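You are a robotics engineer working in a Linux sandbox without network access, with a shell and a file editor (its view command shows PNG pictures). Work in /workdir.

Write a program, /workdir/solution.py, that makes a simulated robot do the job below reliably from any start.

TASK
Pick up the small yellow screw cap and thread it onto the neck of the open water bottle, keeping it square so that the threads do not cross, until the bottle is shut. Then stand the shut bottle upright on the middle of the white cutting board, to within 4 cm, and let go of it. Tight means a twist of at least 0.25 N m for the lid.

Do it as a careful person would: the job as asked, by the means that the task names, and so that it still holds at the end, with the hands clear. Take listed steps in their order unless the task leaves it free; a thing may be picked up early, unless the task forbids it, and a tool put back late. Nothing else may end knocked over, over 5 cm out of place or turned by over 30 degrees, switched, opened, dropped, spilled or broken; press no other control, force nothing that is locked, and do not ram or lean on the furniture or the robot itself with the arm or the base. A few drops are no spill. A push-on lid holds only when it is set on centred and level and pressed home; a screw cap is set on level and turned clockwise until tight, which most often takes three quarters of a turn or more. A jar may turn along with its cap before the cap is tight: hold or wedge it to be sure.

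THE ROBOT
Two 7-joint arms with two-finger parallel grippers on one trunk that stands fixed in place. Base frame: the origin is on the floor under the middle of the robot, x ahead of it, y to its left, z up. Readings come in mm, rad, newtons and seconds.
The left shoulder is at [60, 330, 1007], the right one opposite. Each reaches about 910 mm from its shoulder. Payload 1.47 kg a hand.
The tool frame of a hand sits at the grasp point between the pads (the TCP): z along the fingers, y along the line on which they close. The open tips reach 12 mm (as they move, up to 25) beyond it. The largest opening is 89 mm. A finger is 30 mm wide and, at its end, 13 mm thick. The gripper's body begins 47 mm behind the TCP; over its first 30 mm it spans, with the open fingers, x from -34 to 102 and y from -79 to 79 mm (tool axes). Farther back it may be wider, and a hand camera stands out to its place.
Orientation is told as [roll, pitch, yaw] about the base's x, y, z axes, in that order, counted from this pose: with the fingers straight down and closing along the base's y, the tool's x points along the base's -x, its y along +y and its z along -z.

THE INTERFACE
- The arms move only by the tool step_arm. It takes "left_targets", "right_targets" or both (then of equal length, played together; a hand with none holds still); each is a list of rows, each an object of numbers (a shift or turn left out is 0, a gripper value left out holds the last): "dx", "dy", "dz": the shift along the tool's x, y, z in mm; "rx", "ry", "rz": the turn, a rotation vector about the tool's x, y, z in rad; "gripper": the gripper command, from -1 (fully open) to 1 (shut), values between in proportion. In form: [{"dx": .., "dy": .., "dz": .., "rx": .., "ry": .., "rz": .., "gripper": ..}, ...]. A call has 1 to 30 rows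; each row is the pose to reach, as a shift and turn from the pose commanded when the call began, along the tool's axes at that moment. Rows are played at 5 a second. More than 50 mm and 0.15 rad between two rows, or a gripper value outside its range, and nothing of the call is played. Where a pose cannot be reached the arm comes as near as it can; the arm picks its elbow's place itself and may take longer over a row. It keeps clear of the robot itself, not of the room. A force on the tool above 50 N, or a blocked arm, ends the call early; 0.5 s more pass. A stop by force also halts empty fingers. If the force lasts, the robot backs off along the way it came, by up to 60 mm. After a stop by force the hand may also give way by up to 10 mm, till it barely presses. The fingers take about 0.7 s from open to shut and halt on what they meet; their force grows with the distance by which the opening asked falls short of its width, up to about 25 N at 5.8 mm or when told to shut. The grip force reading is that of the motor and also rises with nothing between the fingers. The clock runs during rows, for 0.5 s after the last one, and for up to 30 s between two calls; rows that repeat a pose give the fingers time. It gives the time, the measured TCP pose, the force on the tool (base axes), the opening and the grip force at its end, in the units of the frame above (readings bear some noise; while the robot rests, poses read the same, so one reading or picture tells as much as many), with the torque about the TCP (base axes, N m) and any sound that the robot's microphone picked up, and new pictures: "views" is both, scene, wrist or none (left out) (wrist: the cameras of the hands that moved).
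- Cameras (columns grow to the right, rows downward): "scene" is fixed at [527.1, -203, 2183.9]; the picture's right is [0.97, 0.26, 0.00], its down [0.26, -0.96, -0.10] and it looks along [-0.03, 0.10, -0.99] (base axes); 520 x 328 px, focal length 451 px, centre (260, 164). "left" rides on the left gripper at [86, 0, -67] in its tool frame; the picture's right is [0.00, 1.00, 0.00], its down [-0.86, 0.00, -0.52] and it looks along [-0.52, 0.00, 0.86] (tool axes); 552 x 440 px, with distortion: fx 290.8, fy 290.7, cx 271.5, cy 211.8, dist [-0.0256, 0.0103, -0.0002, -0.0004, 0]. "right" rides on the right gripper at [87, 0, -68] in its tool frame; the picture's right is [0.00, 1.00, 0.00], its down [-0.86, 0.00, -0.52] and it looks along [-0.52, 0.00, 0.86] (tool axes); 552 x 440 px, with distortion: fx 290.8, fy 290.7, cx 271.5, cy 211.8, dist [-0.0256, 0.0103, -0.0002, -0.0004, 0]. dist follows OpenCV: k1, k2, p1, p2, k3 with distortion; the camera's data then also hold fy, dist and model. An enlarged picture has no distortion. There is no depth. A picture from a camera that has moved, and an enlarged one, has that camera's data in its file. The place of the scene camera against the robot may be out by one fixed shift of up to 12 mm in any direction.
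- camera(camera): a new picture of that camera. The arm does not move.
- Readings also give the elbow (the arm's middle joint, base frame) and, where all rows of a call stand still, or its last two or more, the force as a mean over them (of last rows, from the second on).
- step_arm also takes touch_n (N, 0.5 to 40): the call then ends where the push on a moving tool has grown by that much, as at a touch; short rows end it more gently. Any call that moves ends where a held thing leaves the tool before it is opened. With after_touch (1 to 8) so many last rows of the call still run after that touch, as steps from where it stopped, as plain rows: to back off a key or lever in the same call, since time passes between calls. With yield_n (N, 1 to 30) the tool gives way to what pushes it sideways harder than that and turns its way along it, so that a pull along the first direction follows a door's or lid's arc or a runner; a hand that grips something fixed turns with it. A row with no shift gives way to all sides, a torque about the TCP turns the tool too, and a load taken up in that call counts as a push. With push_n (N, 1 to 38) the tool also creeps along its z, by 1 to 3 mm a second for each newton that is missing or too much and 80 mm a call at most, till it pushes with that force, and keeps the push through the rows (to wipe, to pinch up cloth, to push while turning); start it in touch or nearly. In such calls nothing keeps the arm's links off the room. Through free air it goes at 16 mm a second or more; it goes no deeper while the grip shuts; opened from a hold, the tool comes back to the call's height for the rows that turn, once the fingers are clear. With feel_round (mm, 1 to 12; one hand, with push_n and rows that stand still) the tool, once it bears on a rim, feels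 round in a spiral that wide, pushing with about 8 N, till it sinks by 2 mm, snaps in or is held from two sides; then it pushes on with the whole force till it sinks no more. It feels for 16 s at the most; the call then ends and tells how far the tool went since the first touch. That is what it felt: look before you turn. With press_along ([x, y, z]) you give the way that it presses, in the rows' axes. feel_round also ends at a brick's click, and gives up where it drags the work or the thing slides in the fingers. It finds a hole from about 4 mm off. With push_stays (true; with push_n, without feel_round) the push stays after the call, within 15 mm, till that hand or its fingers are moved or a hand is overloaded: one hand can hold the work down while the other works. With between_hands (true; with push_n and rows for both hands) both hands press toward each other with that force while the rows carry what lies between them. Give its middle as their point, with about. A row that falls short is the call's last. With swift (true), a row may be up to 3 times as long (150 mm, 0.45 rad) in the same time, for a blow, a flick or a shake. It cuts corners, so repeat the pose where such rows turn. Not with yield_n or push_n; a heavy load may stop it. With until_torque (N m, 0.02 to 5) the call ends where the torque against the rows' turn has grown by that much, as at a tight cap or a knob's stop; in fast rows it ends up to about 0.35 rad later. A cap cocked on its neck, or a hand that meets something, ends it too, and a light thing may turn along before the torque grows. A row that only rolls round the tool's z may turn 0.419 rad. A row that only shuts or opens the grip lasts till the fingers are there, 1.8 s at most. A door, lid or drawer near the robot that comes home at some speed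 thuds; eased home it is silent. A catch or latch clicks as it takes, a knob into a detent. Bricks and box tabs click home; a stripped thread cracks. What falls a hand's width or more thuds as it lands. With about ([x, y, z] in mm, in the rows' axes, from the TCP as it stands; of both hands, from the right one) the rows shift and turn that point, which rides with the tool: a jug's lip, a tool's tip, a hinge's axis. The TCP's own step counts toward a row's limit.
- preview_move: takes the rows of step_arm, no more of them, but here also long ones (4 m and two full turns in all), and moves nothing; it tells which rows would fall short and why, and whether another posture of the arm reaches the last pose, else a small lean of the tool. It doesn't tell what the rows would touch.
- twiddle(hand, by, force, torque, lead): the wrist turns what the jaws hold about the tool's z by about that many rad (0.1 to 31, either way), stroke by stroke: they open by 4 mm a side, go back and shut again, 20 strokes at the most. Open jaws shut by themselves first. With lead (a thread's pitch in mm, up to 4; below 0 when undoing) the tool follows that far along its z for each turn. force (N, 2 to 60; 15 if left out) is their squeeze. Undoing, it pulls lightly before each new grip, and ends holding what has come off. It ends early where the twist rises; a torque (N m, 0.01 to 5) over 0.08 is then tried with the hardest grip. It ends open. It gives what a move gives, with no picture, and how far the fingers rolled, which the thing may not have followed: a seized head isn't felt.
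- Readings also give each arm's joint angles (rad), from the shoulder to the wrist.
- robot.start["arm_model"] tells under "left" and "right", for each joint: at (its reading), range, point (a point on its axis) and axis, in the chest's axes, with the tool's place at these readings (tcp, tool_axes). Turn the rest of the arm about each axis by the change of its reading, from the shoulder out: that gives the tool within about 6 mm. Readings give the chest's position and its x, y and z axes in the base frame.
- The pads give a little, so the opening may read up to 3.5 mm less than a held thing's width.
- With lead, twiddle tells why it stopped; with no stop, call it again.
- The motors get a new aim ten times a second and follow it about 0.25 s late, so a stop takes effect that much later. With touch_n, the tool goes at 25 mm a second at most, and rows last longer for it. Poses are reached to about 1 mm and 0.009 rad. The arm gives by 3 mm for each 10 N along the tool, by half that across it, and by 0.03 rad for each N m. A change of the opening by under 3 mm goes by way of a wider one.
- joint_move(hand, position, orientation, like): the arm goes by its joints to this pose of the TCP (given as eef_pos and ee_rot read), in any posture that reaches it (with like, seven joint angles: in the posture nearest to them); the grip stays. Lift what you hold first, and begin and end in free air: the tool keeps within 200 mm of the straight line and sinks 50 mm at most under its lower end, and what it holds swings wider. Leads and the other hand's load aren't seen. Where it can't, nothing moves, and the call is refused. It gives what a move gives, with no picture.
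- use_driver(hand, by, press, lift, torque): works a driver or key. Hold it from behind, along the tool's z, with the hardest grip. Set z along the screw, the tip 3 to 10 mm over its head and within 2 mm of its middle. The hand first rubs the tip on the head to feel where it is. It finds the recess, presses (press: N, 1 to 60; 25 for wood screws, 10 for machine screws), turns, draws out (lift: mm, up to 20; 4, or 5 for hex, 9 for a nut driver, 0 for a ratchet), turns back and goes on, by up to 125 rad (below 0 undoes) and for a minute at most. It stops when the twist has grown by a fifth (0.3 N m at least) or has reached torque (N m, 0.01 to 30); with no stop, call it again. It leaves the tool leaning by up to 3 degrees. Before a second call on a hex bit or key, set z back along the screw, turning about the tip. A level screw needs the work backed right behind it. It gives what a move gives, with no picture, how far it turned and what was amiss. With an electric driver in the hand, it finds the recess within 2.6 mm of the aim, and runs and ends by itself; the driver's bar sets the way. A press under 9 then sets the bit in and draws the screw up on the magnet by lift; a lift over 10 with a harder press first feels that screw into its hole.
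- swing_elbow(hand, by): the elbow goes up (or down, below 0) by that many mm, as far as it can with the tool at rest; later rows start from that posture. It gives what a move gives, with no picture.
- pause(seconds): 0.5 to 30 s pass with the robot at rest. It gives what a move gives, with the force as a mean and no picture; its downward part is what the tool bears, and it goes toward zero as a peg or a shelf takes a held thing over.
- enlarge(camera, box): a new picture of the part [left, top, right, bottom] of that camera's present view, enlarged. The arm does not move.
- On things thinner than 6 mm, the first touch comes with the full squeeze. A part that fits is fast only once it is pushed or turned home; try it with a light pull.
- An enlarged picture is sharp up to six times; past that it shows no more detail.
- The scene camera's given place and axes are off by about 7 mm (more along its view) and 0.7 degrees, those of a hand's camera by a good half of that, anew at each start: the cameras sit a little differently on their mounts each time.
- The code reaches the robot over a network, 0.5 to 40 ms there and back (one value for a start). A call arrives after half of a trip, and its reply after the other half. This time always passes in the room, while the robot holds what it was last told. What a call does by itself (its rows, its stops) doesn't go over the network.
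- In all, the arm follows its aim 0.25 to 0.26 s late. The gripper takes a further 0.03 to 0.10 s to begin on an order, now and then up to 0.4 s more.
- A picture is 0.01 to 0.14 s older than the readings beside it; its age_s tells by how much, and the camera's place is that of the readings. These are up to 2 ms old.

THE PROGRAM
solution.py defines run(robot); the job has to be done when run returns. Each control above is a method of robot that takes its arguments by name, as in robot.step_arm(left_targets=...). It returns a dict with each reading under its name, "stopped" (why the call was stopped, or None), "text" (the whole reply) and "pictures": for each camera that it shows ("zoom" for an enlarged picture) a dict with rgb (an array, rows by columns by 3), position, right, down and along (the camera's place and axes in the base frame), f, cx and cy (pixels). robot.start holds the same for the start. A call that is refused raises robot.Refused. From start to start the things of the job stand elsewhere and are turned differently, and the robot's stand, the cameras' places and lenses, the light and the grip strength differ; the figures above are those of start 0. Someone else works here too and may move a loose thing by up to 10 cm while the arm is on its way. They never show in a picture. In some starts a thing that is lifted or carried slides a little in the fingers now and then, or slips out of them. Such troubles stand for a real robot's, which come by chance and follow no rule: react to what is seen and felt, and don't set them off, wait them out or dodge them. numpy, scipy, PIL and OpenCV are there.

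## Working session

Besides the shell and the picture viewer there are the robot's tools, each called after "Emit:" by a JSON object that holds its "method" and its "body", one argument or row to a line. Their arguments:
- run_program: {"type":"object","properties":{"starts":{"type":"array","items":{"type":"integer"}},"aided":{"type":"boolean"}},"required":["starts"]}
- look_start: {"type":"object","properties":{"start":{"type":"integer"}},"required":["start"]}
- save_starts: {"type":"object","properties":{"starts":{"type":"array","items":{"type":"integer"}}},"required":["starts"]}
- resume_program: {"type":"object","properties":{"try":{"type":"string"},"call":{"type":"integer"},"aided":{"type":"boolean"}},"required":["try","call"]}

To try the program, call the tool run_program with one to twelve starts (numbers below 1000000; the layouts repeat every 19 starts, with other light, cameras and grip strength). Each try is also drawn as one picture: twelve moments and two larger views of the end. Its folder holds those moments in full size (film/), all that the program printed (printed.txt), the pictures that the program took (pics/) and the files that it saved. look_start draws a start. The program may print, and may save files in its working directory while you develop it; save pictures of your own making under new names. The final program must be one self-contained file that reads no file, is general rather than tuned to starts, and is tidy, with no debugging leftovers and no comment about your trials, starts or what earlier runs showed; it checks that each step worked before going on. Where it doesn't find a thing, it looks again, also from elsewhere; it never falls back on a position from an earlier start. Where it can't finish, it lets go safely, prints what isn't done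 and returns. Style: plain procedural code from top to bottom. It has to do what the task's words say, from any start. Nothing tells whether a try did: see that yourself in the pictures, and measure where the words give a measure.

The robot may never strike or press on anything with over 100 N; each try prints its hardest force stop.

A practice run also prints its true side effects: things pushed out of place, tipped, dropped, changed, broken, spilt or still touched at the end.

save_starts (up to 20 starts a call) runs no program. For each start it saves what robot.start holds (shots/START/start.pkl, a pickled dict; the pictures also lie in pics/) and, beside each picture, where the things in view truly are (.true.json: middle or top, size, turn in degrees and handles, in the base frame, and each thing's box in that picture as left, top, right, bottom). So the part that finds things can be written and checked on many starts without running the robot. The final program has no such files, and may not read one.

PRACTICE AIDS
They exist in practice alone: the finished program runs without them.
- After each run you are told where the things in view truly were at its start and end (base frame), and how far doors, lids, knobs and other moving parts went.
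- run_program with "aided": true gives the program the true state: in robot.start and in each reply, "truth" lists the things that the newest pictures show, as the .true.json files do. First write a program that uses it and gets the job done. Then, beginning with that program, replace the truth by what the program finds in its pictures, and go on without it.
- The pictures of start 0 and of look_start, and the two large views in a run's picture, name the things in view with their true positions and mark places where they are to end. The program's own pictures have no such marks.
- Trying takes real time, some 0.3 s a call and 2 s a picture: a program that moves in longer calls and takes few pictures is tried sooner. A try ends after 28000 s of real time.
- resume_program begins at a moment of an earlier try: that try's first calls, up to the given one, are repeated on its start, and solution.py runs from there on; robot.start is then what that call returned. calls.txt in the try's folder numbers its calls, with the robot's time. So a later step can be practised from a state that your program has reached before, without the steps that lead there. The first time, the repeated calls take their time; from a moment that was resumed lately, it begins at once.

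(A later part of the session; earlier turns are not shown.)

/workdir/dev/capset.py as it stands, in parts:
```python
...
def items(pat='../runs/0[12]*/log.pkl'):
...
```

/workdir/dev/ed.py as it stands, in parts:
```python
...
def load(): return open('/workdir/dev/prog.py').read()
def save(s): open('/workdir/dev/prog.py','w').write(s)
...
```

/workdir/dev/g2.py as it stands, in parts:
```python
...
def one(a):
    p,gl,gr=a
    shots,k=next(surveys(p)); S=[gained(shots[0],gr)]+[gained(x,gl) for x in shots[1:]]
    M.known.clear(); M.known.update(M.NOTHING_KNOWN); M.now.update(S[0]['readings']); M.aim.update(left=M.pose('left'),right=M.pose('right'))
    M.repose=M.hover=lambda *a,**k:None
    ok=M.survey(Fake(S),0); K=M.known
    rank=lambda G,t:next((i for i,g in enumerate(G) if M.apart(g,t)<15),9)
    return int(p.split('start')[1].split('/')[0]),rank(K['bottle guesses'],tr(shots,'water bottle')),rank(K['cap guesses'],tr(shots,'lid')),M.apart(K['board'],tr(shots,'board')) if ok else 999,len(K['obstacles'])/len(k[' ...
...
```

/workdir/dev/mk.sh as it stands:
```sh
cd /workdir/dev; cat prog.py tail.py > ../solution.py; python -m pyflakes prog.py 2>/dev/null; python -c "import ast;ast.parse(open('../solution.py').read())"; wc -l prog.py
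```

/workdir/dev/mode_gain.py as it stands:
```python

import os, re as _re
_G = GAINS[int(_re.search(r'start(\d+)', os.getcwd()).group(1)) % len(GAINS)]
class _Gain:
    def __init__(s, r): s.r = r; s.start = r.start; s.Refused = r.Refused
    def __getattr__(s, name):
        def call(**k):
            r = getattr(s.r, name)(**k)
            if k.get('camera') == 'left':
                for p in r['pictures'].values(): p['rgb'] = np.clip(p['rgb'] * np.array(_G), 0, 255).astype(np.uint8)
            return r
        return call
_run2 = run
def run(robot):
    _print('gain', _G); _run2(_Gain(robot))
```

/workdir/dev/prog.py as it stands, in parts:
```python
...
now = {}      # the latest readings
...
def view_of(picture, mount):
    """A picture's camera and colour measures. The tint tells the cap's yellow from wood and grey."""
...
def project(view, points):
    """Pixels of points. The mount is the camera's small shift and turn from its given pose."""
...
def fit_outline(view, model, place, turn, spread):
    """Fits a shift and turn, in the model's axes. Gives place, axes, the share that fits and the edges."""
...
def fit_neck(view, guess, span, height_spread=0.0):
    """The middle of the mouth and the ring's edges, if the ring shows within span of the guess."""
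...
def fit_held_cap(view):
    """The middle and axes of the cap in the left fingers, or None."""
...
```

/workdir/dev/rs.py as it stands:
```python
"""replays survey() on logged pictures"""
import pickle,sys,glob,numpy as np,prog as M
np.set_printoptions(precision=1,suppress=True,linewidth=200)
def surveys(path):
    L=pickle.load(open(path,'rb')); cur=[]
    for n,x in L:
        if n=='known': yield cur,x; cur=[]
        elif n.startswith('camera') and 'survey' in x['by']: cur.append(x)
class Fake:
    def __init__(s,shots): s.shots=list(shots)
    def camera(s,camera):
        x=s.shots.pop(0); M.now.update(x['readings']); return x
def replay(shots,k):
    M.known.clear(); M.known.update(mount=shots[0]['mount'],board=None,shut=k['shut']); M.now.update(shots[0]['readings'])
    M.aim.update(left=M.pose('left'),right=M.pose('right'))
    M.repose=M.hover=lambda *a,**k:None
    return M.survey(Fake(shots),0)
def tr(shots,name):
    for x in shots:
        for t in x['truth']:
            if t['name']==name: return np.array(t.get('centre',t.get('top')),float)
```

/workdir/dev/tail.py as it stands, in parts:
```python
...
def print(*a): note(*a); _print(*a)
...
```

```bash
cd /workdir/dev; cat > g4.py <<'EOF'
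from g2 import *
from PIL import Image
def two(a):
    p,gl,gr=a
    r=one(a); K=M.known
    shots,k=next(surveys(p))
    return r[0],r[2],tr(shots,'lid'),np.array(K['cap guesses'])[:,:2].round().tolist() if len(K['cap guesses']) else [],tr(shots,'part-peeled melon'),tr(shots,'water bottle')
if __name__=='__main__':
    P=sorted(glob.glob('../runs/033_*/log.pkl')+glob.glob('../runs/035_start16*/log.pkl')+glob.glob('../runs/030_start13[58]/log.pkl')+glob.glob('../runs/026_start125/log.pkl')+glob.glob('../runs/037_start1[79][03]/log.pkl'))
    with Pool(2) as pool:
        for gl,gr in eval(sys.argv[1]):
            print(gl,gr)
            for r in pool.map(two,[(p,gl,gr) for p in P if gl<=1 or not any(s in p for s in ('125','167','164'))]):
                if r[1]: print(*r)
EOF
python g4.py "[(1,1),(1.9,1)]"
```

```text
1 1
158 2 [600. 100. 748.] [[656.0, -396.0], [560.0, 196.0], [604.0, 96.0], [696.0, 376.0]] [734. 155. 794.] [542. 179. 848.]
160 1 [650. 200. 748.] [[592.0, 160.0], [656.0, 200.0], [736.0, 252.0], [552.0, -276.0]] [784. 255. 794.] [576. 149. 848.]
167 1 [550. 100. 748.] [[644.0, -408.0], [548.0, 92.0], [436.0, 100.0], [752.0, 120.0]] [684. 155. 794.] [444. 114. 848.]
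1.9 1
138 2 [600. 100. 748.] [[648.0, -388.0], [504.0, 64.0], [596.0, 104.0], [748.0, 152.0]] [734. 155. 794.] [498.  76. 848.]
151 1 [600. 150. 748.] [[664.0, -388.0], [600.0, 148.0], [628.0, -352.0], [848.0, 208.0]] [734. 205. 794.] [479. 137. 848.]
155 1 [600. 100. 748.] [[408.0, -224.0], [608.0, 100.0], [472.0, -212.0], [744.0, 204.0]] [734. 155. 794.] [ 446. -193.  846.]
157 1 [600. 100. 748.] [[496.0, 68.0], [604.0, 100.0], [860.0, 148.0], [744.0, 204.0]] [734. 155. 794.] [498.  76. 848.]
158 2 [600. 100. 748.] [[652.0, -396.0], [560.0, 196.0], [604.0, 100.0], [844.0, 156.0]] [734. 155. 794.] [542. 179. 848.]
160 1 [650. 200. 748.] [[592.0, 160.0], [648.0, 200.0], [720.0, 264.0], [552.0, -276.0]] [784. 255. 794.] [576. 149. 848.]
161 9 [600. 150. 748.] [[668.0, -384.0], [628.0, -348.0], [584.0, 148.0], [848.0, 208.0]] [734. 205. 794.] [426. -59. 846.]
165 1 [600. 100. 748.] [[688.0, -436.0], [588.0, 100.0], [796.0, 272.0], [396.0, -212.0]] [734. 155. 794.] [ 406. -221.  846.]
```

```bash
cd /workdir/dev; cat > e2.py <<'EOF'
from rs import *
from PIL import Image
import cv2
rows=[]
for p,g in (('../runs/033_start158/log.pkl',1),('../runs/033_start161/log.pkl',1.9)):
    shots,k=next(surveys(p)); row=[]
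    for i,x in enumerate(shots[:3]):
        pic=list(x['pictures'].values())[0]; rgb=np.clip(pic['rgb']*(g if i else 1),0,255).astype(np.uint8).copy()
        v=M.view_of(dict(pic,rgb=rgb),np.zeros(6))
        for q in ([656,-396,752],[668,-384,752]):
            u=M.project(v,np.array(q,float)); cv2.circle(rgb,tuple(int(a) for a in u),12,(255,0,0),1)
        row.append(rgb)
    rows.append(np.hstack(row))
Image.fromarray(np.vstack(rows)).save('e2.png')
EOF
python e2.py
```

```text
(no output)
```

View /workdir/dev/e2.png

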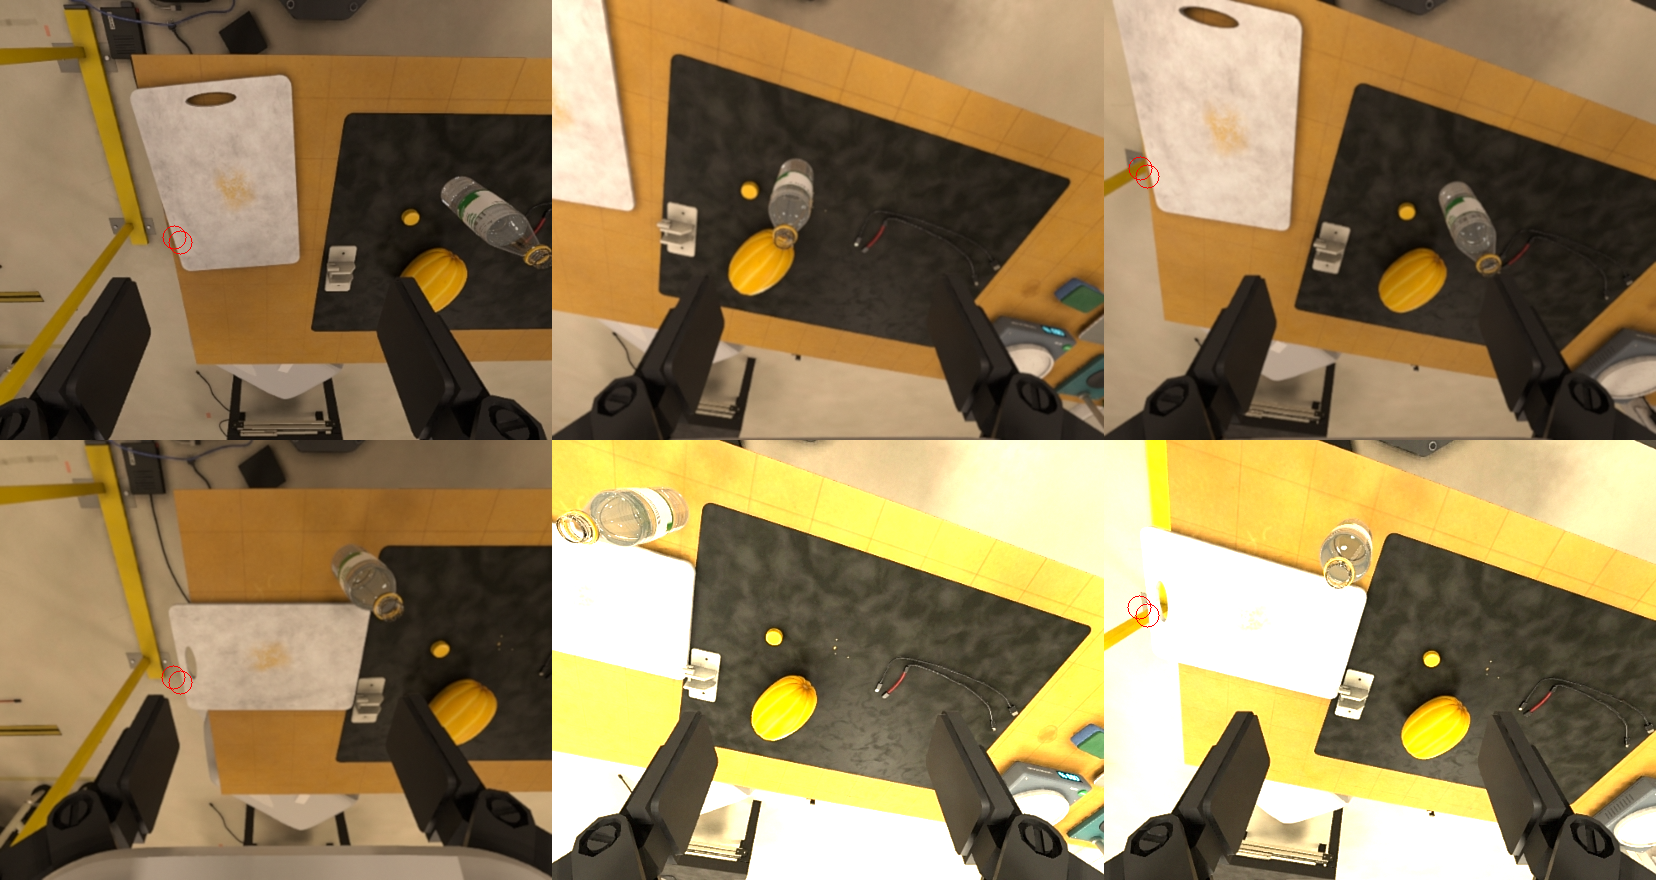

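```bash
cd /workdir/dev; time python g2.py "[(0.6,0.6),(1.5,1.5),(2.3,1),([1.2,1.0,0.8],1),([0.85,1.0,1.2],1)]" 2>&1 | tail -8
```

```text
0.6 0.6 bottle [26] cap [25  1] board 9.0 obst [1. 1. 1.] room [1.  1.  1.2] ground% [0.2 0.8]
1.5 1.5 bottle [23] cap [16  3  3  0  0  0  0  0  0  1] board 9.0 obst [0.8 1.  1. ] room [1.  1.  1.3] ground% [0.1 0.7]
2.3 1 bottle [23] cap [13  5  1  0  0  0  0  0  0  4] board 9.0 obst [0.6 0.9 1.1] room [0.9 1.  1.3] ground% [0.2 0.6]
Traceback (most recent call last):
  File "/workdir/dev/g2.py", line 18, in <module>
    R=np.array(pool.map(one,[(p,gl,gr) for p in P if gl<=1 or not any(s in p for s in ('125','167','164'))]))
                                                     ^^^^^
TypeError: '<=' not supported between instances of 'list' and 'int'
real	2m57.951s
user	5m39.345s
sys	0m2.647s
```

```bash
cd /workdir/dev; sed -i 's/if gl<=1 or/if np.max(gl)<=1.25 or/' g2.py g4.py; python g2.py "[([1.2,1.0,0.8],1),([0.85,1.0,1.2],1)]" 2>&1 | tail -8; python g4.py "[(2.3,1)]"; cd ..; sh dev/mk.sh; echo "GAINS=[2.2,1.8,0.6,2.0,2.3,2.1]" >> solution.py; cat dev/mode_gain.py >> solution.py
```

```text
[1.2, 1.0, 0.8] 1 bottle [19  1  0  0  0  0  0  0  0  6] cap [12 10  3  0  0  0  0  0  0  1] board 9.0 obst [0.8 1.  1.5] room [0.6 0.9 1.7] ground% [0.6 1.2]
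[0.85, 1.0, 1.2] 1 bottle [21  0  0  0  0  0  0  0  0  5] cap [26] board 999.0 obst [1.1 2.7 3.6] room [0.6 0.8 1. ] ground% [ 0.2 11.4]
2.3 1
138 9 [600. 100. 748.] [[652.0, -388.0], [504.0, 64.0], [584.0, 84.0], [748.0, 152.0]] [734. 155. 794.] [498.  76. 848.]
151 1 [600. 150. 748.] [[664.0, -388.0], [600.0, 148.0], [624.0, -352.0], [848.0, 208.0]] [734. 205. 794.] [479. 137. 848.]
153 1 [600. 150. 748.] [[376.0, 100.0], [600.0, 148.0], [648.0, -372.0], [336.0, 108.0]] [734. 205. 794.] [365.  97. 846.]
155 1 [600. 100. 748.] [[408.0, -224.0], [588.0, 100.0], [868.0, 144.0], [744.0, 204.0]] [734. 155. 794.] [ 446. -193.  846.]
157 9 [600. 100. 748.] [[496.0, 72.0], [616.0, 104.0], [852.0, 152.0], [796.0, 264.0]] [734. 155. 794.] [498.  76. 848.]
158 2 [600. 100. 748.] [[656.0, -400.0], [560.0, 196.0], [608.0, 96.0], [844.0, 156.0]] [734. 155. 794.] [542. 179. 848.]
160 1 [650. 200. 748.] [[592.0, 160.0], [648.0, 200.0], [716.0, 256.0], [552.0, -276.0]] [784. 255. 794.] [576. 149. 848.]
161 9 [600. 150. 748.] [[668.0, -384.0], [628.0, -348.0], [584.0, 152.0], [848.0, 208.0]] [734. 205. 794.] [426. -59. 846.]
165 9 [600. 100. 748.] [[688.0, -436.0], [580.0, 96.0], [396.0, -212.0], [796.0, 272.0]] [734. 155. 794.] [ 406. -221.  846.]
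190 1 [650. 100. 748.] [[440.0, -188.0], [652.0, 100.0], [912.0, 152.0], [732.0, 196.0]] [784. 155. 794.] [ 432. -178.  846.]
1053 prog.py
```

```bash
cd /workdir/dev; cat > e3.py <<'EOF'
from rs import *
seen={}
for p in sorted(glob.glob('../runs/*/log.pkl')):
    n=int(p.split('start')[1].split('/')[0].split('_')[0])
    if n in seen or any(p.startswith('../runs/%03d'%i) for i in (38,39)): continue
    try: L=pickle.load(open(p,'rb'))
    except Exception: continue
    d={}
    for name,x in L:
        if isinstance(x,dict) and 'pictures' in x:
            for h in ('left','right'):
                if h in x['pictures'] and h not in d:
                    rgb=x['pictures'][h]['rgb'].astype(float); g=rgb[...,1]; lo,hi=np.percentile(g,[5,18])
                    m=rgb[(g>=lo)&(g<=hi)].mean(0); d[h]=(m[1],m[0]/m[1],m[2]/m[1])
    if len(d)==2: seen[n]=d
A=np.array([v[h] for v in seen.values() for h in v]); np.set_printoptions(precision=2)
print(len(A)); print(np.percentile(A,[0,1,5,50,95,99,100],axis=0))
for h in ('left','right'): print(h,np.sort([v[h][0] for v in seen.values()])[-10:])
EOF
python e3.py
```

```text
216
[[19.12  1.02  0.64]
 [21.89  1.05  0.67]
 [23.87  1.08  0.7 ]
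 [30.63  1.15  0.75]
 [39.86  1.22  0.8 ]
 [48.83  1.32  0.83]
 [72.36  1.37  0.83]]
left [38.97 40.01 40.02 40.05 40.75 41.01 41.46 42.66 45.4  49.43]
right [37.61 37.76 38.   38.03 38.78 39.4  39.77 39.81 57.25 72.36]
```

Emit:
{"method": "run_program", "body": {
  "starts": [150,151,153,154,155,156],
  "aided": true
}}

```text
start 150: the program ran to its end; ended at 284 s after 136 calls; force stops 0; side effects: none; picture: runs/040_start150/film.png
truly, at the start (base frame, mm): water bottle middle [502.0, 221.0, 848.0], turned 108.0 degrees; board top [705.0, -207.0, 751.0], turned -180.0 degrees
truly, at the end (base frame, mm): water bottle middle [502.0, 221.0, 848.0], turned 108.0 degrees; board top [705.0, -207.0, 751.0], turned -180.0 degrees; lead sleeve middle [595.0, 433.0, 745.0], turned -177.0 degrees
gain 2.2
Not done: shutting the bottle and standing it on the board (the bottle could not be found and gripped).

start 151: the program ran to its end; ended at 171 s after 93 calls; force stops 0; side effects: none; picture: runs/040_start151/film.png
truly, at the start (base frame, mm): water bottle middle [479.0, 137.0, 848.0], turned 66.0 degrees; board top [630.0, -200.0, 752.0], turned -90.0 degrees
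truly, at the end (base frame, mm): water bottle middle [480.0, 137.0, 848.0], turned 67.0 degrees; board top [630.0, -200.0, 752.0], turned -90.0 degrees; lead sleeve middle [595.0, 433.0, 745.0], turned -177.0 degrees
gain 1.8
Not done: shutting the bottle and standing it on the board (the cap could not be picked up).

start 153: the program ran to its end; ended at 231 s after 101 calls; force stops 0; side effects: none; picture: runs/040_start153/film.png
truly, at the start (base frame, mm): water bottle middle [365.0, 97.0, 846.0], turned 60.0 degrees; board top [674.0, -243.0, 751.0], turned 0.0 degrees; lid middle [600.0, 150.0, 748.0], turned -180.0 degrees
truly, at the end (base frame, mm): water bottle middle [673.0, -241.0, 857.0], turned 30.0 degrees; board top [674.0, -243.0, 751.0], turned 0.0 degrees; lid middle [673.0, -241.0, 961.0], turned 14.0 degrees; part-peeled melon middle [734.0, 205.0, 794.0], turned 157.0 degrees; tool rest middle [741.0, 22.0, 761.0], turned -179.0 degrees; data lead plug middle [656.0, 395.0, 745.0], turned -179.0 degrees; power lead plug middle [673.0, 418.0, 745.0], turned 157.0 degrees; red lead middle [635.0, 430.0, 745.0]; lead sleeve middle [595.0, 433.0, 745.0], turned -177.0 degrees
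gain 2.0
The bottle is shut and stands on the middle of the board.

start 154: the program ran to its end; ended at 234 s after 95 calls; force stops 0; side effects: none; picture: runs/040_start154/film.png
truly, at the start (base frame, mm): water bottle middle [468.0, 145.0, 848.0], turned -97.0 degrees; board top [734.0, -250.0, 751.0], turned 165.0 degrees; lid middle [550.0, 100.0, 748.0], turned 180.0 degrees; lead sleeve middle [545.0, 383.0, 745.0], turned -177.0 degrees; part-peeled melon middle [684.0, 155.0, 794.0], turned 157.0 degrees; data lead plug middle [606.0, 345.0, 745.0], turned -179.0 degrees; red lead middle [585.0, 380.0, 745.0]; power lead plug middle [623.0, 368.0, 745.0], turned 157.0 degrees
truly, at the end (base frame, mm): water bottle middle [727.0, -248.0, 857.0], turned -127.0 degrees; board top [734.0, -250.0, 751.0], turned 165.0 degrees; part-peeled melon middle [684.0, 155.0, 794.0], turned 157.0 degrees; lid middle [727.0, -248.0, 961.0], turned 132.0 degrees; data lead plug middle [606.0, 345.0, 745.0], turned -179.0 degrees; tool rest middle [691.0, -29.0, 761.0], turned -179.0 degrees; power lead plug middle [623.0, 368.0, 745.0], turned 157.0 degrees; red lead middle [585.0, 380.0, 745.0]; lead sleeve middle [545.0, 383.0, 745.0], turned -177.0 degrees
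gain 2.3
The bottle is shut and stands on the middle of the board.

start 155: the program ran to its end; ended at 405 s after 182 calls; force stops 0; side effects: none; picture: runs/040_start155/film.png
truly, at the start (base frame, mm): water bottle middle [446.0, -193.0, 846.0], turned -164.0 degrees; board top [630.0, -250.0, 752.0], turned -90.0 degrees; plastic board middle [630.0, -250.0, 746.0], turned -90.0 degrees
truly, at the end (base frame, mm): water bottle middle [446.0, -193.0, 846.0], turned -164.0 degrees; board top [630.0, -250.0, 752.0], turned -90.0 degrees; plastic board middle [630.0, -250.0, 746.0], turned -90.0 degrees; lead sleeve middle [595.0, 383.0, 745.0], turned -177.0 degrees
gain 2.1
Not done: shutting the bottle and standing it on the board (the cap could not be found within reach).

start 156: the program ran to its end; ended at 372 s after 180 calls; force stops 0; side effects: none; picture: runs/040_start156/film.png
truly, at the start (base frame, mm): water bottle middle [466.0, 245.0, 848.0], turned 103.0 degrees; board top [720.0, -169.0, 751.0], turned 180.0 degrees
truly, at the end (base frame, mm): water bottle middle [466.0, 245.0, 848.0], turned 104.0 degrees; board top [720.0, -169.0, 751.0], turned 180.0 degrees; lead sleeve middle [595.0, 433.0, 745.0], turned -177.0 degrees
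gain 2.2
Not done: shutting the bottle and standing it on the board (the cap could not be found within reach).
```

```bash
cd /workdir/runs; for s in 150 151 155 156; do echo == $s; grep -v "true\]" 040_start$s/dbg.txt | cut -c1-170 | head -48; done
```

```text
== 150
 > take_bottle () t0
   > survey (0) t0
   < survey True
     board [ 704. -208.  751.] bottle ([504. 220. 955.]) cap ([604. 148. 754.], [504. 224. 754.], [852. 208. 754.], [500. 264. 754.]) obst 2224
   > calibrate ([504. 220. 955.]) t18
       fit ring [505.1  223.83 962.55] tilt0.0 share 0.88
       fit ring [501.07 224.07 961.02] tilt0.0 share 0.92
       fit ring [499.59 217.57 961.22] tilt0.0 share 0.65
       fit ring [506.07 220.12 960.57] tilt0.0 share 0.59
   < calibrate [502.28 220.44 955.01]
     mount [0.8  0.11 7.18] [0.1  0.32 0.18]
   > grasp_bottle () t45
       fit ring [502.42 220.32 955.01] tilt0.0 share 0.70
       fit ring [502.42 220.32 955.01] tilt0.0 share 0.59
     > leave_bottle () t58
     < leave_bottle None
   < grasp_bottle False
   > survey (1) t67
   < survey True
     board [ 704. -204.  751.] bottle ([504. 220. 955.]) cap ([604. 148. 754.], [488. 196. 754.], [856. 188. 754.], [472. 240. 754.]) obst 1458
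   > calibrate ([504. 220. 955.]) t87
       fit ring [503.53 220.55 958.44] tilt0.0 share 0.59
       fit ring [502.27 220.54 955.1 ] tilt0.0 share 0.82
       fit ring [502.15 220.2  954.98] tilt0.0 share 0.70
       fit ring [502.72 219.82 954.92] tilt0.0 share 0.50
   < calibrate [502.29 220.31 955.02]
     mount [ 1.5  -0.03  7.33] [-0.02  0.06  0.01]
   > grasp_bottle () t115
       fit ring [502.48 219.96 955.02] tilt0.0 share 0.58
     > leave_bottle () t121
     < leave_bottle None
   < grasp_bottle False
   > survey (2) t130
   < survey True
     board [ 704. -208.  751.] bottle ([504. 220. 955.], [ 644. -256.  964.], [ 608. -144.  964.]) cap ([604. 148. 754.], [500. 220. 754.], [680. 260. 754.], [ 516. -328.
   > calibrate ([504. 220. 955.]) t150
       fit ring [503.38 221.02 958.58] tilt0.0 share 0.61
       fit ring [502.19 220.1  955.12] tilt0.0 share 0.88
       fit ring [502.47 220.38 954.67] tilt0.0 share 0.67
       fit ring [502.26 220.25 955.08] tilt0.0 share 0.56
   < calibrate [502.19 220.24 955.02]
     mount [ 1.13 -0.74  7.5 ] [-0.24  0.2   0.1 ]
   > grasp_bottle () t174
       fit ring [502.55 220.12 955.02] tilt0.0 share 0.59
     > leave_bottle () t181
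     < leave_bottle None
   < grasp_bottle False
   > survey (3) t189
== 151
 > take_bottle () t0
   > survey (0) t0
   < survey True
     board [ 628. -200.  751.] bottle ([480. 136. 955.]) cap ([ 664. -388.  763.], [604. 148. 754.], [ 624. -352.  763.], [848. 208. 754.]) obst 1956
   > calibrate ([480. 136. 955.]) t17
       fit ring [477.21 136.79 953.99] tilt0.0 share 0.56
       fit ring [478.17 134.36 951.37] tilt0.0 share 0.91
       fit ring [482.42 137.08 949.82] tilt0.0 share 0.68
       fit ring [476.97 138.69 950.43] tilt0.0 share 0.74
   < calibrate [479.13 136.58 955.01]
     mount [ 0.65  0.35 -5.26] [ 0.17  0.04 -0.04]
   > grasp_bottle () t40
       fit ring [479.39 136.63 955.01] tilt0.0 share 0.79
       fit ring [479.36 136.59 955.01] tilt0.0 share 0.79
       fit ring [479.3  136.6  955.01] tilt0.0 share 0.79
       fit ring [479.29 136.66 955.01] tilt0.0 share 0.80
   < grasp_bottle True
 < take_bottle None
 > fetch_cap (([ 664. -388.  763.], [604. 148. 754.], [ 624. -352.  763.], [848. 208. 754.])) t63
   > examine_cap ([604. 148. 754.]) t63
     < cap_patch None
     < cap_patch None
     < cap_patch None
   < examine_cap None
   > survey (0) t71
   < survey False
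     board [ 628. -200.  751.] bottle ([480. 136. 955.]) cap ([ 660. -388.  763.], [580. 156. 754.], [844. 200. 754.], [744. 168. 754.]) obst 1379
   > examine_cap ([580. 156. 754.]) t83
     < cap_patch None
     < cap_patch None
     < cap_patch None
   < examine_cap None
   > examine_cap ([744. 168. 754.]) t94
     < cap_patch None
     < cap_patch None
     < cap_patch None
   < examine_cap None
   > leave_bottle () t102
   < leave_bottle None
   > survey (1) t112
   < survey True
     board [ 628. -200.  751.] bottle ([480. 136. 955.]) cap ([600. 148. 754.], [456. 136. 754.], [512. 168. 754.], [796. 156. 754.]) obst 1029
   > examine_cap ([600. 148. 754.]) t130
     < cap_patch None
     < cap_patch None
     < cap_patch None
   < examine_cap None
   > examine_cap ([512. 168. 754.]) t151
== 155
 > take_bottle () t0
   > survey (0) t0
   < survey True
     board [ 632. -248.  751.] bottle ([ 440. -196.  953.], [ 584. -104.  964.]) cap ([ 408. -224.  752.], [588. 100. 754.], [ 468. -208.  752.], [868. 148. 754.]) obst 1
   > calibrate ([ 440. -196.  953.]) t18
       fit ring [ 443.19 -191.58  955.29] tilt0.0 share 0.80
       fit ring [ 443.55 -195.42  954.99] tilt0.0 share 0.89
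       fit ring [ 449.   -194.91  955.96] tilt0.0 share 0.92
       fit ring [ 446.02 -190.09  956.08] tilt0.0 share 0.95
   < calibrate [ 446.3  -193.28  953.01]
     mount [ 2.36 -2.77  1.25] [0.13 0.07 0.06]
   > grasp_bottle () t44
       fit ring [ 446.21 -193.07  953.01] tilt0.0 share 0.98
       fit ring [ 446.19 -193.16  953.01] tilt0.0 share 0.98
       fit ring [ 446.19 -193.09  953.01] tilt0.0 share 0.97
       fit ring [ 446.18 -193.09  953.01] tilt0.0 share 0.98
   < grasp_bottle True
 < take_bottle None
 > fetch_cap (([ 408. -224.  752.], [588. 100. 754.], [ 468. -208.  752.], [868. 148. 754.])) t64
   > examine_cap ([ 408. -224.  752.]) t64
     < cap_patch None
     < cap_patch None
     < cap_patch None
   < examine_cap None
   > examine_cap ([588. 100. 754.]) t78
     < cap_patch None
     < cap_patch None
     < cap_patch None
   < examine_cap None
   > survey (0) t97
   < survey False
     board [ 632. -248.  751.] bottle ([ 448. -192.  953.]) cap ([ 412. -220.  752.], [584.  96. 754.], [ 692. -436.  763.], [ 464. -204.  752.]) obst 1527
   > examine_cap ([ 412. -220.  752.]) t116
     < cap_patch None
     < cap_patch None
     < cap_patch None
   < examine_cap None
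   > examine_cap ([584.  96. 754.]) t136
     < cap_patch None
     < cap_patch None
     < cap_patch None
   < examine_cap None
   > leave_bottle () t155
   < leave_bottle None
   > survey (1) t165
   < survey True
     board [ 632. -248.  751.] bottle ([ 468. -172.  953.]) cap ([604. 100. 754.], [832. 140. 754.], [760. 188. 754.], [800.  96. 754.]) obst 1186
   > examine_cap ([604. 100. 754.]) t198
== 156
 > take_bottle () t0
   > survey (0) t0
   < survey True
     board [ 716. -172.  751.] bottle ([468. 248. 955.]) cap ([456. 236. 754.], [600. 144. 754.], [848. 200. 754.], [740. 168. 754.]) obst 1620
   > calibrate ([468. 248. 955.]) t17
       fit ring [468.27 246.04 954.86] tilt0.0 share 0.41
       fit ring [465.96 246.74 954.66] tilt0.0 share 0.65
       fit ring [464.5  244.21 955.15] tilt0.0 share 0.88
       fit ring [466.82 245.06 952.95] tilt0.0 share 0.53
   < calibrate [466.07 245.17 954.99]
     mount [0.26 2.13 1.05] [ 0.25  0.   -0.01]
   > grasp_bottle () t41
       fit ring [465.97 245.15 954.99] tilt0.0 share 0.64
       fit ring [466.   245.22 954.99] tilt0.0 share 0.64
       fit ring [465.98 245.18 954.99] tilt0.0 share 0.62
       fit ring [465.94 245.15 954.99] tilt0.0 share 0.71
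   < grasp_bottle True
 < take_bottle None
 > fetch_cap (([456. 236. 754.], [600. 144. 754.], [848. 200. 754.], [740. 168. 754.])) t64
   > examine_cap ([600. 144. 754.]) t64
     < cap_patch None
     < cap_patch None
     < cap_patch None
   < examine_cap None
   > examine_cap ([740. 168. 754.]) t77
     < cap_patch None
     < cap_patch None
     < cap_patch None
   < examine_cap None
   > survey (0) t86
   < survey False
     board [ 716. -172.  751.] bottle ([468. 244. 955.]) cap ([580. 136. 754.], [844. 200. 754.], [744. 168. 754.], [ 668. -344.  752.]) obst 1228
   > examine_cap ([580. 136. 754.]) t98
     < cap_patch None
     < cap_patch None
     < cap_patch None
   < examine_cap None
   > examine_cap ([744. 168. 754.]) t110
     < cap_patch None
     < cap_patch None
     < cap_patch None
   < examine_cap None
   > leave_bottle () t118
   < leave_bottle None
   > survey (1) t128
   < survey True
     board [ 716. -172.  751.] bottle ([468. 244. 955.]) cap ([444. 224. 754.], [600. 144. 754.], [804. 160. 754.], [436. 276. 754.]) obst 932
   > examine_cap ([600. 144. 754.]) t145
```

```bash
cd /workdir/dev; cat > e4.py <<'EOF'
from rs import *
from PIL import Image
import cv2
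rows=[]
for s in (151,155,156,153):
    L=pickle.load(open('../runs/040_start%d/log.pkl'%s,'rb'))
    Z=[x for n,x in L if n.startswith('enlarge') and 'examine_cap' in x['by']]
    Z=[x for x in Z if any(t['name']=='lid' for t in x['truth'])][:2]
    row=[]
    for x in (Z*2)[:2]:
        pic=x['pictures']['zoom']; v=M.view_of(pic,x['mount'])
        col=v['tint']+100*np.maximum(v['chroma']-0.3,0)
        for im in (pic['rgb'],np.dstack([np.clip(v['tint']*2+40,0,255)]*3),np.dstack([np.clip(col*1.5+30,0,255)]*3)):
            row.append(cv2.resize(im.astype(np.uint8),(260,260)))
    rows.append(np.hstack(row))
Image.fromarray(np.vstack(rows)).save('e2.png')
EOF
python e4.py
```

```text
(no output)
```

View /workdir/dev/e2.png

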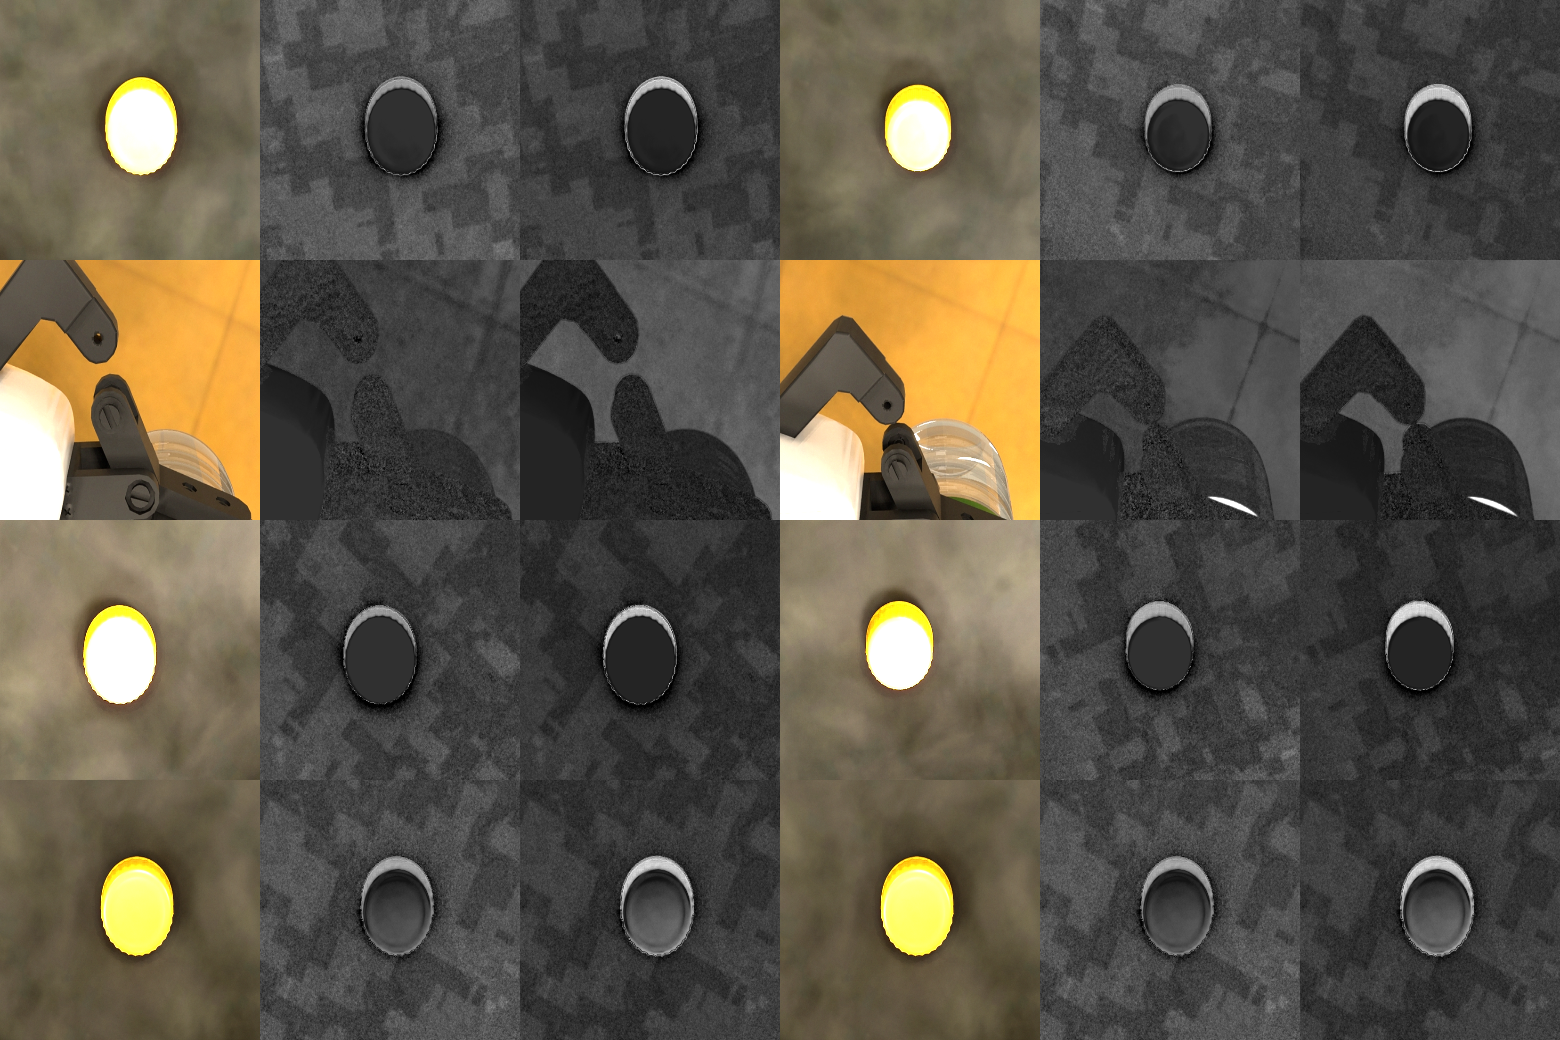

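```bash
cd /workdir/dev; cat > e5.py <<'EOF'
from rs import *
from PIL import Image
import cv2
rows=[]
for s in (150,156,151):
    L=pickle.load(open('../runs/040_start%d/log.pkl'%s,'rb'))
    Z=[x for n,x in L if n.startswith('enlarge')][:6]
    row=[];row2=[]
    for x in [Z[0],Z[1],Z[3],Z[4],Z[5]]:
        pic=x['pictures']['zoom']; v=M.view_of(pic,x['mount'])
        row.append(cv2.resize(pic['rgb'],(300,300))); row2.append(cv2.resize(np.dstack([np.clip(v['yellow'],0,255)]*3).astype(np.uint8),(300,300)))
    rows+= [np.hstack(row),np.hstack(row2)]
Image.fromarray(np.vstack(rows[:4])).save('e2.png')
EOF
python e5.py
```

```text
(no output)
```

View /workdir/dev/e2.png

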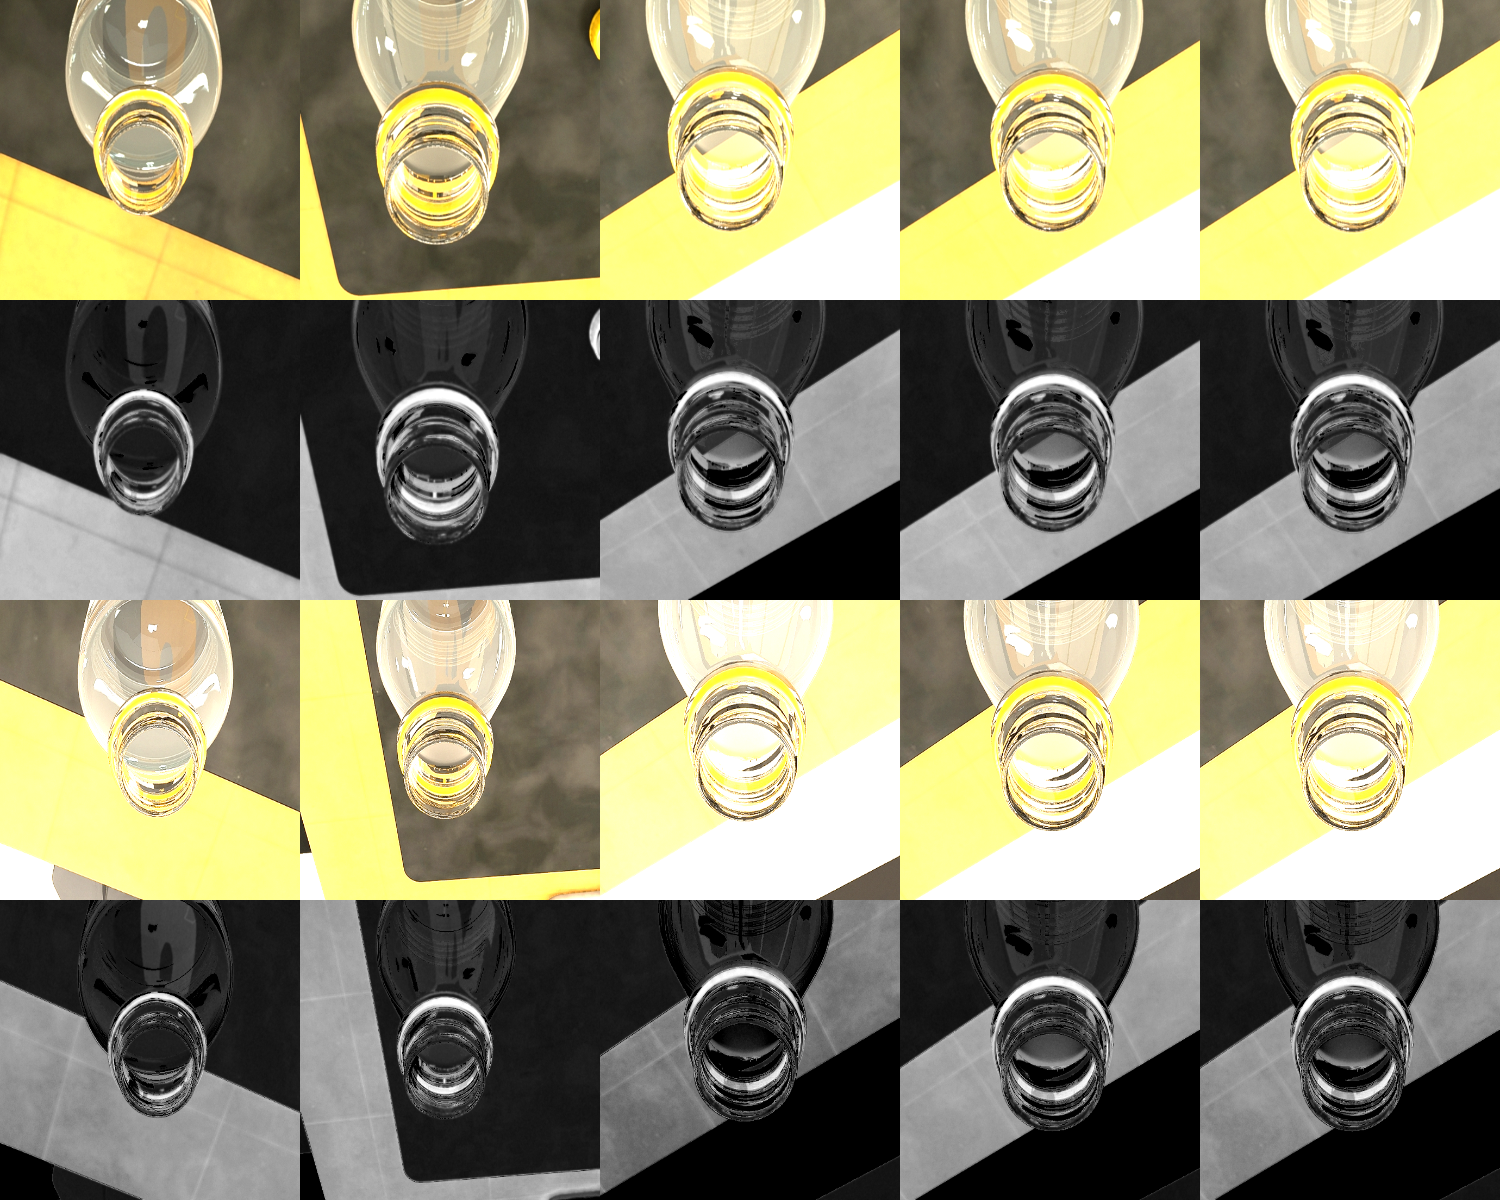

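```bash
cd /workdir/dev; ls ../runs | cut -d_ -f1 | uniq -c | tr '\n' ' '; echo; grep -h "fit ring" ../runs/03[0-7]_*/dbg.txt | awk '{print $NF}' | python -c "
import sys,numpy as np
a=np.array([float(x) for x in sys.stdin]); print(np.histogram(a,np.arange(0,1.06,0.05)))"; grep -B3 -A2 "fit ring.*share 0.[3-6]" ../runs/03[0-7]_*/dbg.txt | grep "share 0.[3-6]" | cut -c1-140 | head -60
```

```text
      1 002       1 003       1 004       1 005       1 006       1 007       1 008       8 009       1 010       1 013       1 014       4 015      12 016       2 017       3 018       6 019      12 020       1 021       1 022       1 023       6 024      12 025      12 026       6 027       1 028       1 029      12 030       6 031       6 032      12 033       1 034      12 035      12 036      10 037       6 039       6 040 
(array([  4,   6,   8,   2,   4,   1,   0,   2,   2,  12,  12,   1,   1,
         2,   3,   2,  26,  86, 156, 173, 481]), array([0.  , 0.05, 0.1 , 0.15, 0.2 , 0.25, 0.3 , 0.35, 0.4 , 0.45, 0.5 ,
       0.55, 0.6 , 0.65, 0.7 , 0.75, 0.8 , 0.85, 0.9 , 0.95, 1.  , 1.05]))
../runs/031_start148/dbg.txt:       fit ring [491.27   4.31 955.  ] tilt0.0 share 0.50
../runs/031_start148/dbg.txt:       fit ring [488.76   1.59 955.  ] tilt0.0 share 0.56
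../runs/031_start148/dbg.txt:       fit ring [495.87  10.26 955.  ] tilt0.0 share 0.45
../runs/031_start148/dbg.txt:       fit ring [493.91 -34.16 959.26] tilt0.0 share 0.41
../runs/031_start148/dbg.txt:       fit ring [500.18 -31.33 962.11] tilt0.0 share 0.50
../runs/031_start148/dbg.txt:       fit ring [494.14 -33.94 958.65] tilt0.0 share 0.38
../runs/031_start148/dbg.txt:       fit ring [500.41 -31.44 961.99] tilt0.0 share 0.50
../runs/031_start148/dbg.txt:       fit ring [494.33 -33.82 960.44] tilt0.0 share 0.42
../runs/031_start148/dbg.txt:       fit ring [500.6  -31.28 962.14] tilt0.0 share 0.52
../runs/031_start148/dbg.txt:       fit ring [494.04 -34.08 959.21] tilt0.0 share 0.39
../runs/031_start148/dbg.txt:       fit ring [500.51 -31.34 962.27] tilt0.0 share 0.50
../runs/031_start148/dbg.txt:       fit ring [500.4  -31.32 955.82] tilt0.0 share 0.64
../runs/031_start148/dbg.txt:       fit ring [500.52 -31.42 962.11] tilt0.0 share 0.50
../runs/031_start148/dbg.txt:       fit ring [510.68 -27.09 959.95] tilt0.0 share 0.52
../runs/031_start148/dbg.txt:       fit ring [501.36 -32.06 963.27] tilt0.0 share 0.50
../runs/031_start149/dbg.txt:       fit ring [435.37 260.19 961.39] tilt0.0 share 0.48
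../runs/031_start149/dbg.txt:       fit ring [434.84 259.77 962.65] tilt0.0 share 0.48
../runs/031_start149/dbg.txt:       fit ring [435.87 259.76 961.71] tilt0.0 share 0.47
../runs/031_start149/dbg.txt:       fit ring [435.31 260.1  961.14] tilt0.0 share 0.47
../runs/031_start149/dbg.txt:       fit ring [434.91 259.76 962.84] tilt0.0 share 0.50
../runs/031_start149/dbg.txt:       fit ring [436.01 259.88 961.81] tilt0.0 share 0.47
../runs/031_start149/dbg.txt:       fit ring [435.58 259.93 961.1 ] tilt0.0 share 0.48
../runs/031_start149/dbg.txt:       fit ring [434.62 259.69 963.08] tilt0.0 share 0.52
../runs/031_start149/dbg.txt:       fit ring [435.84 260.01 961.76] tilt0.0 share 0.45
../runs/031_start149/dbg.txt:       fit ring [436.04 260.14 957.87] tilt0.0 share 0.68
../runs/031_start149/dbg.txt:       fit ring [435.49 259.64 960.54] tilt0.0 share 0.47
../runs/031_start149/dbg.txt:       fit ring [434.83 259.86 962.71] tilt0.0 share 0.52
../runs/031_start149/dbg.txt:       fit ring [436.05 260.02 961.79] tilt0.0 share 0.47
../runs/031_start149/dbg.txt:       fit ring [435.41 260.39 961.32] tilt0.0 share 0.48
../runs/031_start149/dbg.txt:       fit ring [434.56 259.81 962.83] tilt0.0 share 0.52
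../runs/031_start149/dbg.txt:       fit ring [435.78 259.9  961.44] tilt0.0 share 0.47
```

```bash
cd /workdir/dev; cat > z1.py <<'EOF'
"""ring / held cap / seated cap fits under gain, for variants of the yellow measure; target = mat level"""
from rs import *
import warnings; warnings.simplefilter('ignore')
from multiprocessing import Pool
def variants(pic,mount,g):
    rgb=np.clip(pic['rgb']*g,0,255).astype(np.uint8); v=M.view_of(dict(pic,rgb=rgb),mount)
    r,gr,b=np.moveaxis(rgb.astype(np.float32),-1,0)
    return {'rep':v,'raw':dict(v,yellow=(r+gr)/2-b)}
shares=[]
_fo=M.fit_outline
def fo(*a):
    r=_fo(*a); shares.append(r[2]); return r
M.fit_outline=fo
def one(p):
    L=pickle.load(open(p,'rb')); out=[]
    lev=next(np.percentile(x['pictures']['left']['rgb'][...,1],20) for n,x in L if n.startswith('camera') and 'left' in x['pictures'])
    done=set()
    for n,x in L:
        if not n.startswith('enlarge'): continue
        by=next((b for b in ('grasp_bottle','line_up','cap_rise') if b in x['by']),None)
        if by is None: continue
        if (by,0) in done and by!='line_up' or (by,1) in done: continue
        done.add((by,1) if (by,0) in done else (by,0))
        M.now.update(x['readings']); base=None
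        for level in (lev,60,70,82):
            for name,v in variants(x['pictures']['zoom'],x['mount'],level/lev).items():
                res={}
                if by!='cap_rise':
                    m=M.fit_neck(v,x['mouth'],12)[0]; res['ring']=(m,shares[-1])
                if by=='line_up':
                    h=M.fit_held_cap(v); res['held']=(None if h is None else h[0],shares[-1])
                if by=='cap_rise':
                    mouth=x['mouth']; fits=[M.fit_outline(v,M.CAP,mouth+r*M.UP,np.eye(3),(0.5,0.5,5,0,0,0)) for r in (-3,0,3,6)]
                    f=max(fits,key=lambda f:f[2]*(f[0][2]>mouth[2]-6)); res['seat']=(f[0] if f[2]>0.4 else None,f[2])
                base=base or res
                for k,(m,s) in res.items(): out.append((k,0 if level==lev else level,name,s,np.nan if m is None or base[k][0] is None else np.linalg.norm(m-base[k][0])))
    return out
if __name__=='__main__':
    with Pool(2) as pool: R=sum(pool.map(one,sorted(glob.glob('../runs/033_*/log.pkl'))),[])
    np.set_printoptions(precision=2)
    for key in sorted({r[:3] for r in R}):
        A=np.array([r[3:] for r in R if r[:3]==key]); print(key,len(A),'share',np.percentile(A[:,0],[0,10,50]),'fail',np.isnan(A[:,1]).sum(),'err',np.nanpercentile(A[:,1],[50,90,100]))
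EOF
time python z1.py
```

```text
('held', 0, 'raw') 24 share [0.58 0.62 0.69] fail 0 err [0.   0.   0.01]
('held', 0, 'rep') 24 share [0.58 0.62 0.69] fail 0 err [0. 0. 0.]
('held', 60, 'raw') 24 share [0.57 0.62 0.69] fail 0 err [0.08 0.25 0.64]
('held', 60, 'rep') 24 share [0.6  0.6  0.68] fail 0 err [0.14 0.33 0.43]
('held', 70, 'raw') 24 share [0.6  0.63 0.71] fail 0 err [0.11 0.7  1.23]
('held', 70, 'rep') 24 share [0.57 0.61 0.66] fail 0 err [0.16 0.41 0.55]
('held', 82, 'raw') 24 share [0.58 0.64 0.73] fail 0 err [0.16 0.76 1.45]
('held', 82, 'rep') 24 share [0.6  0.62 0.67] fail 0 err [0.14 0.87 1.24]
('ring', 0, 'raw') 36 share [0.83 0.89 0.92] fail 0 err [0.   0.01 0.03]
('ring', 0, 'rep') 36 share [0.83 0.89 0.92] fail 0 err [0. 0. 0.]
('ring', 60, 'raw') 36 share [0.55 0.76 0.9 ] fail 1 err [0.06 0.16 0.23]
('ring', 60, 'rep') 36 share [0.79 0.88 0.92] fail 0 err [0.02 0.07 0.2 ]
('ring', 70, 'raw') 36 share [0.44 0.64 0.82] fail 3 err [0.16 0.28 0.3 ]
('ring', 70, 'rep') 36 share [0.45 0.75 0.89] fail 1 err [0.05 0.17 0.37]
('ring', 82, 'raw') 36 share [0.32 0.57 0.7 ] fail 6 err [0.26 0.38 0.44]
('ring', 82, 'rep') 36 share [0.5  0.64 0.82] fail 3 err [0.17 0.29 0.36]
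('seat', 0, 'raw') 12 share [0.18 0.92 0.93] fail 1 err [0.   0.06 0.11]
('seat', 0, 'rep') 12 share [0.18 0.92 0.93] fail 1 err [0. 0. 0.]
('seat', 60, 'raw') 12 share [0.15 0.82 0.93] fail 1 err [0.37 0.66 0.69]
('seat', 60, 'rep') 12 share [0.13 0.83 0.92] fail 1 err [0.16 0.23 0.36]
('seat', 70, 'raw') 12 share [0.15 0.72 0.88] fail 1 err [0.57 0.69 0.92]
('seat', 70, 'rep') 12 share [0.18 0.83 0.92] fail 1 err [0.25 0.63 0.71]
('seat', 82, 'raw') 12 share [0.22 0.74 0.83] fail 1 err [0.71 0.81 0.89]
('seat', 82, 'rep') 12 share [0.33 0.77 0.88] fail 1 err [0.58 0.76 0.96]
real	0m49.333s
user	1m35.797s
sys	0m0.776s
```

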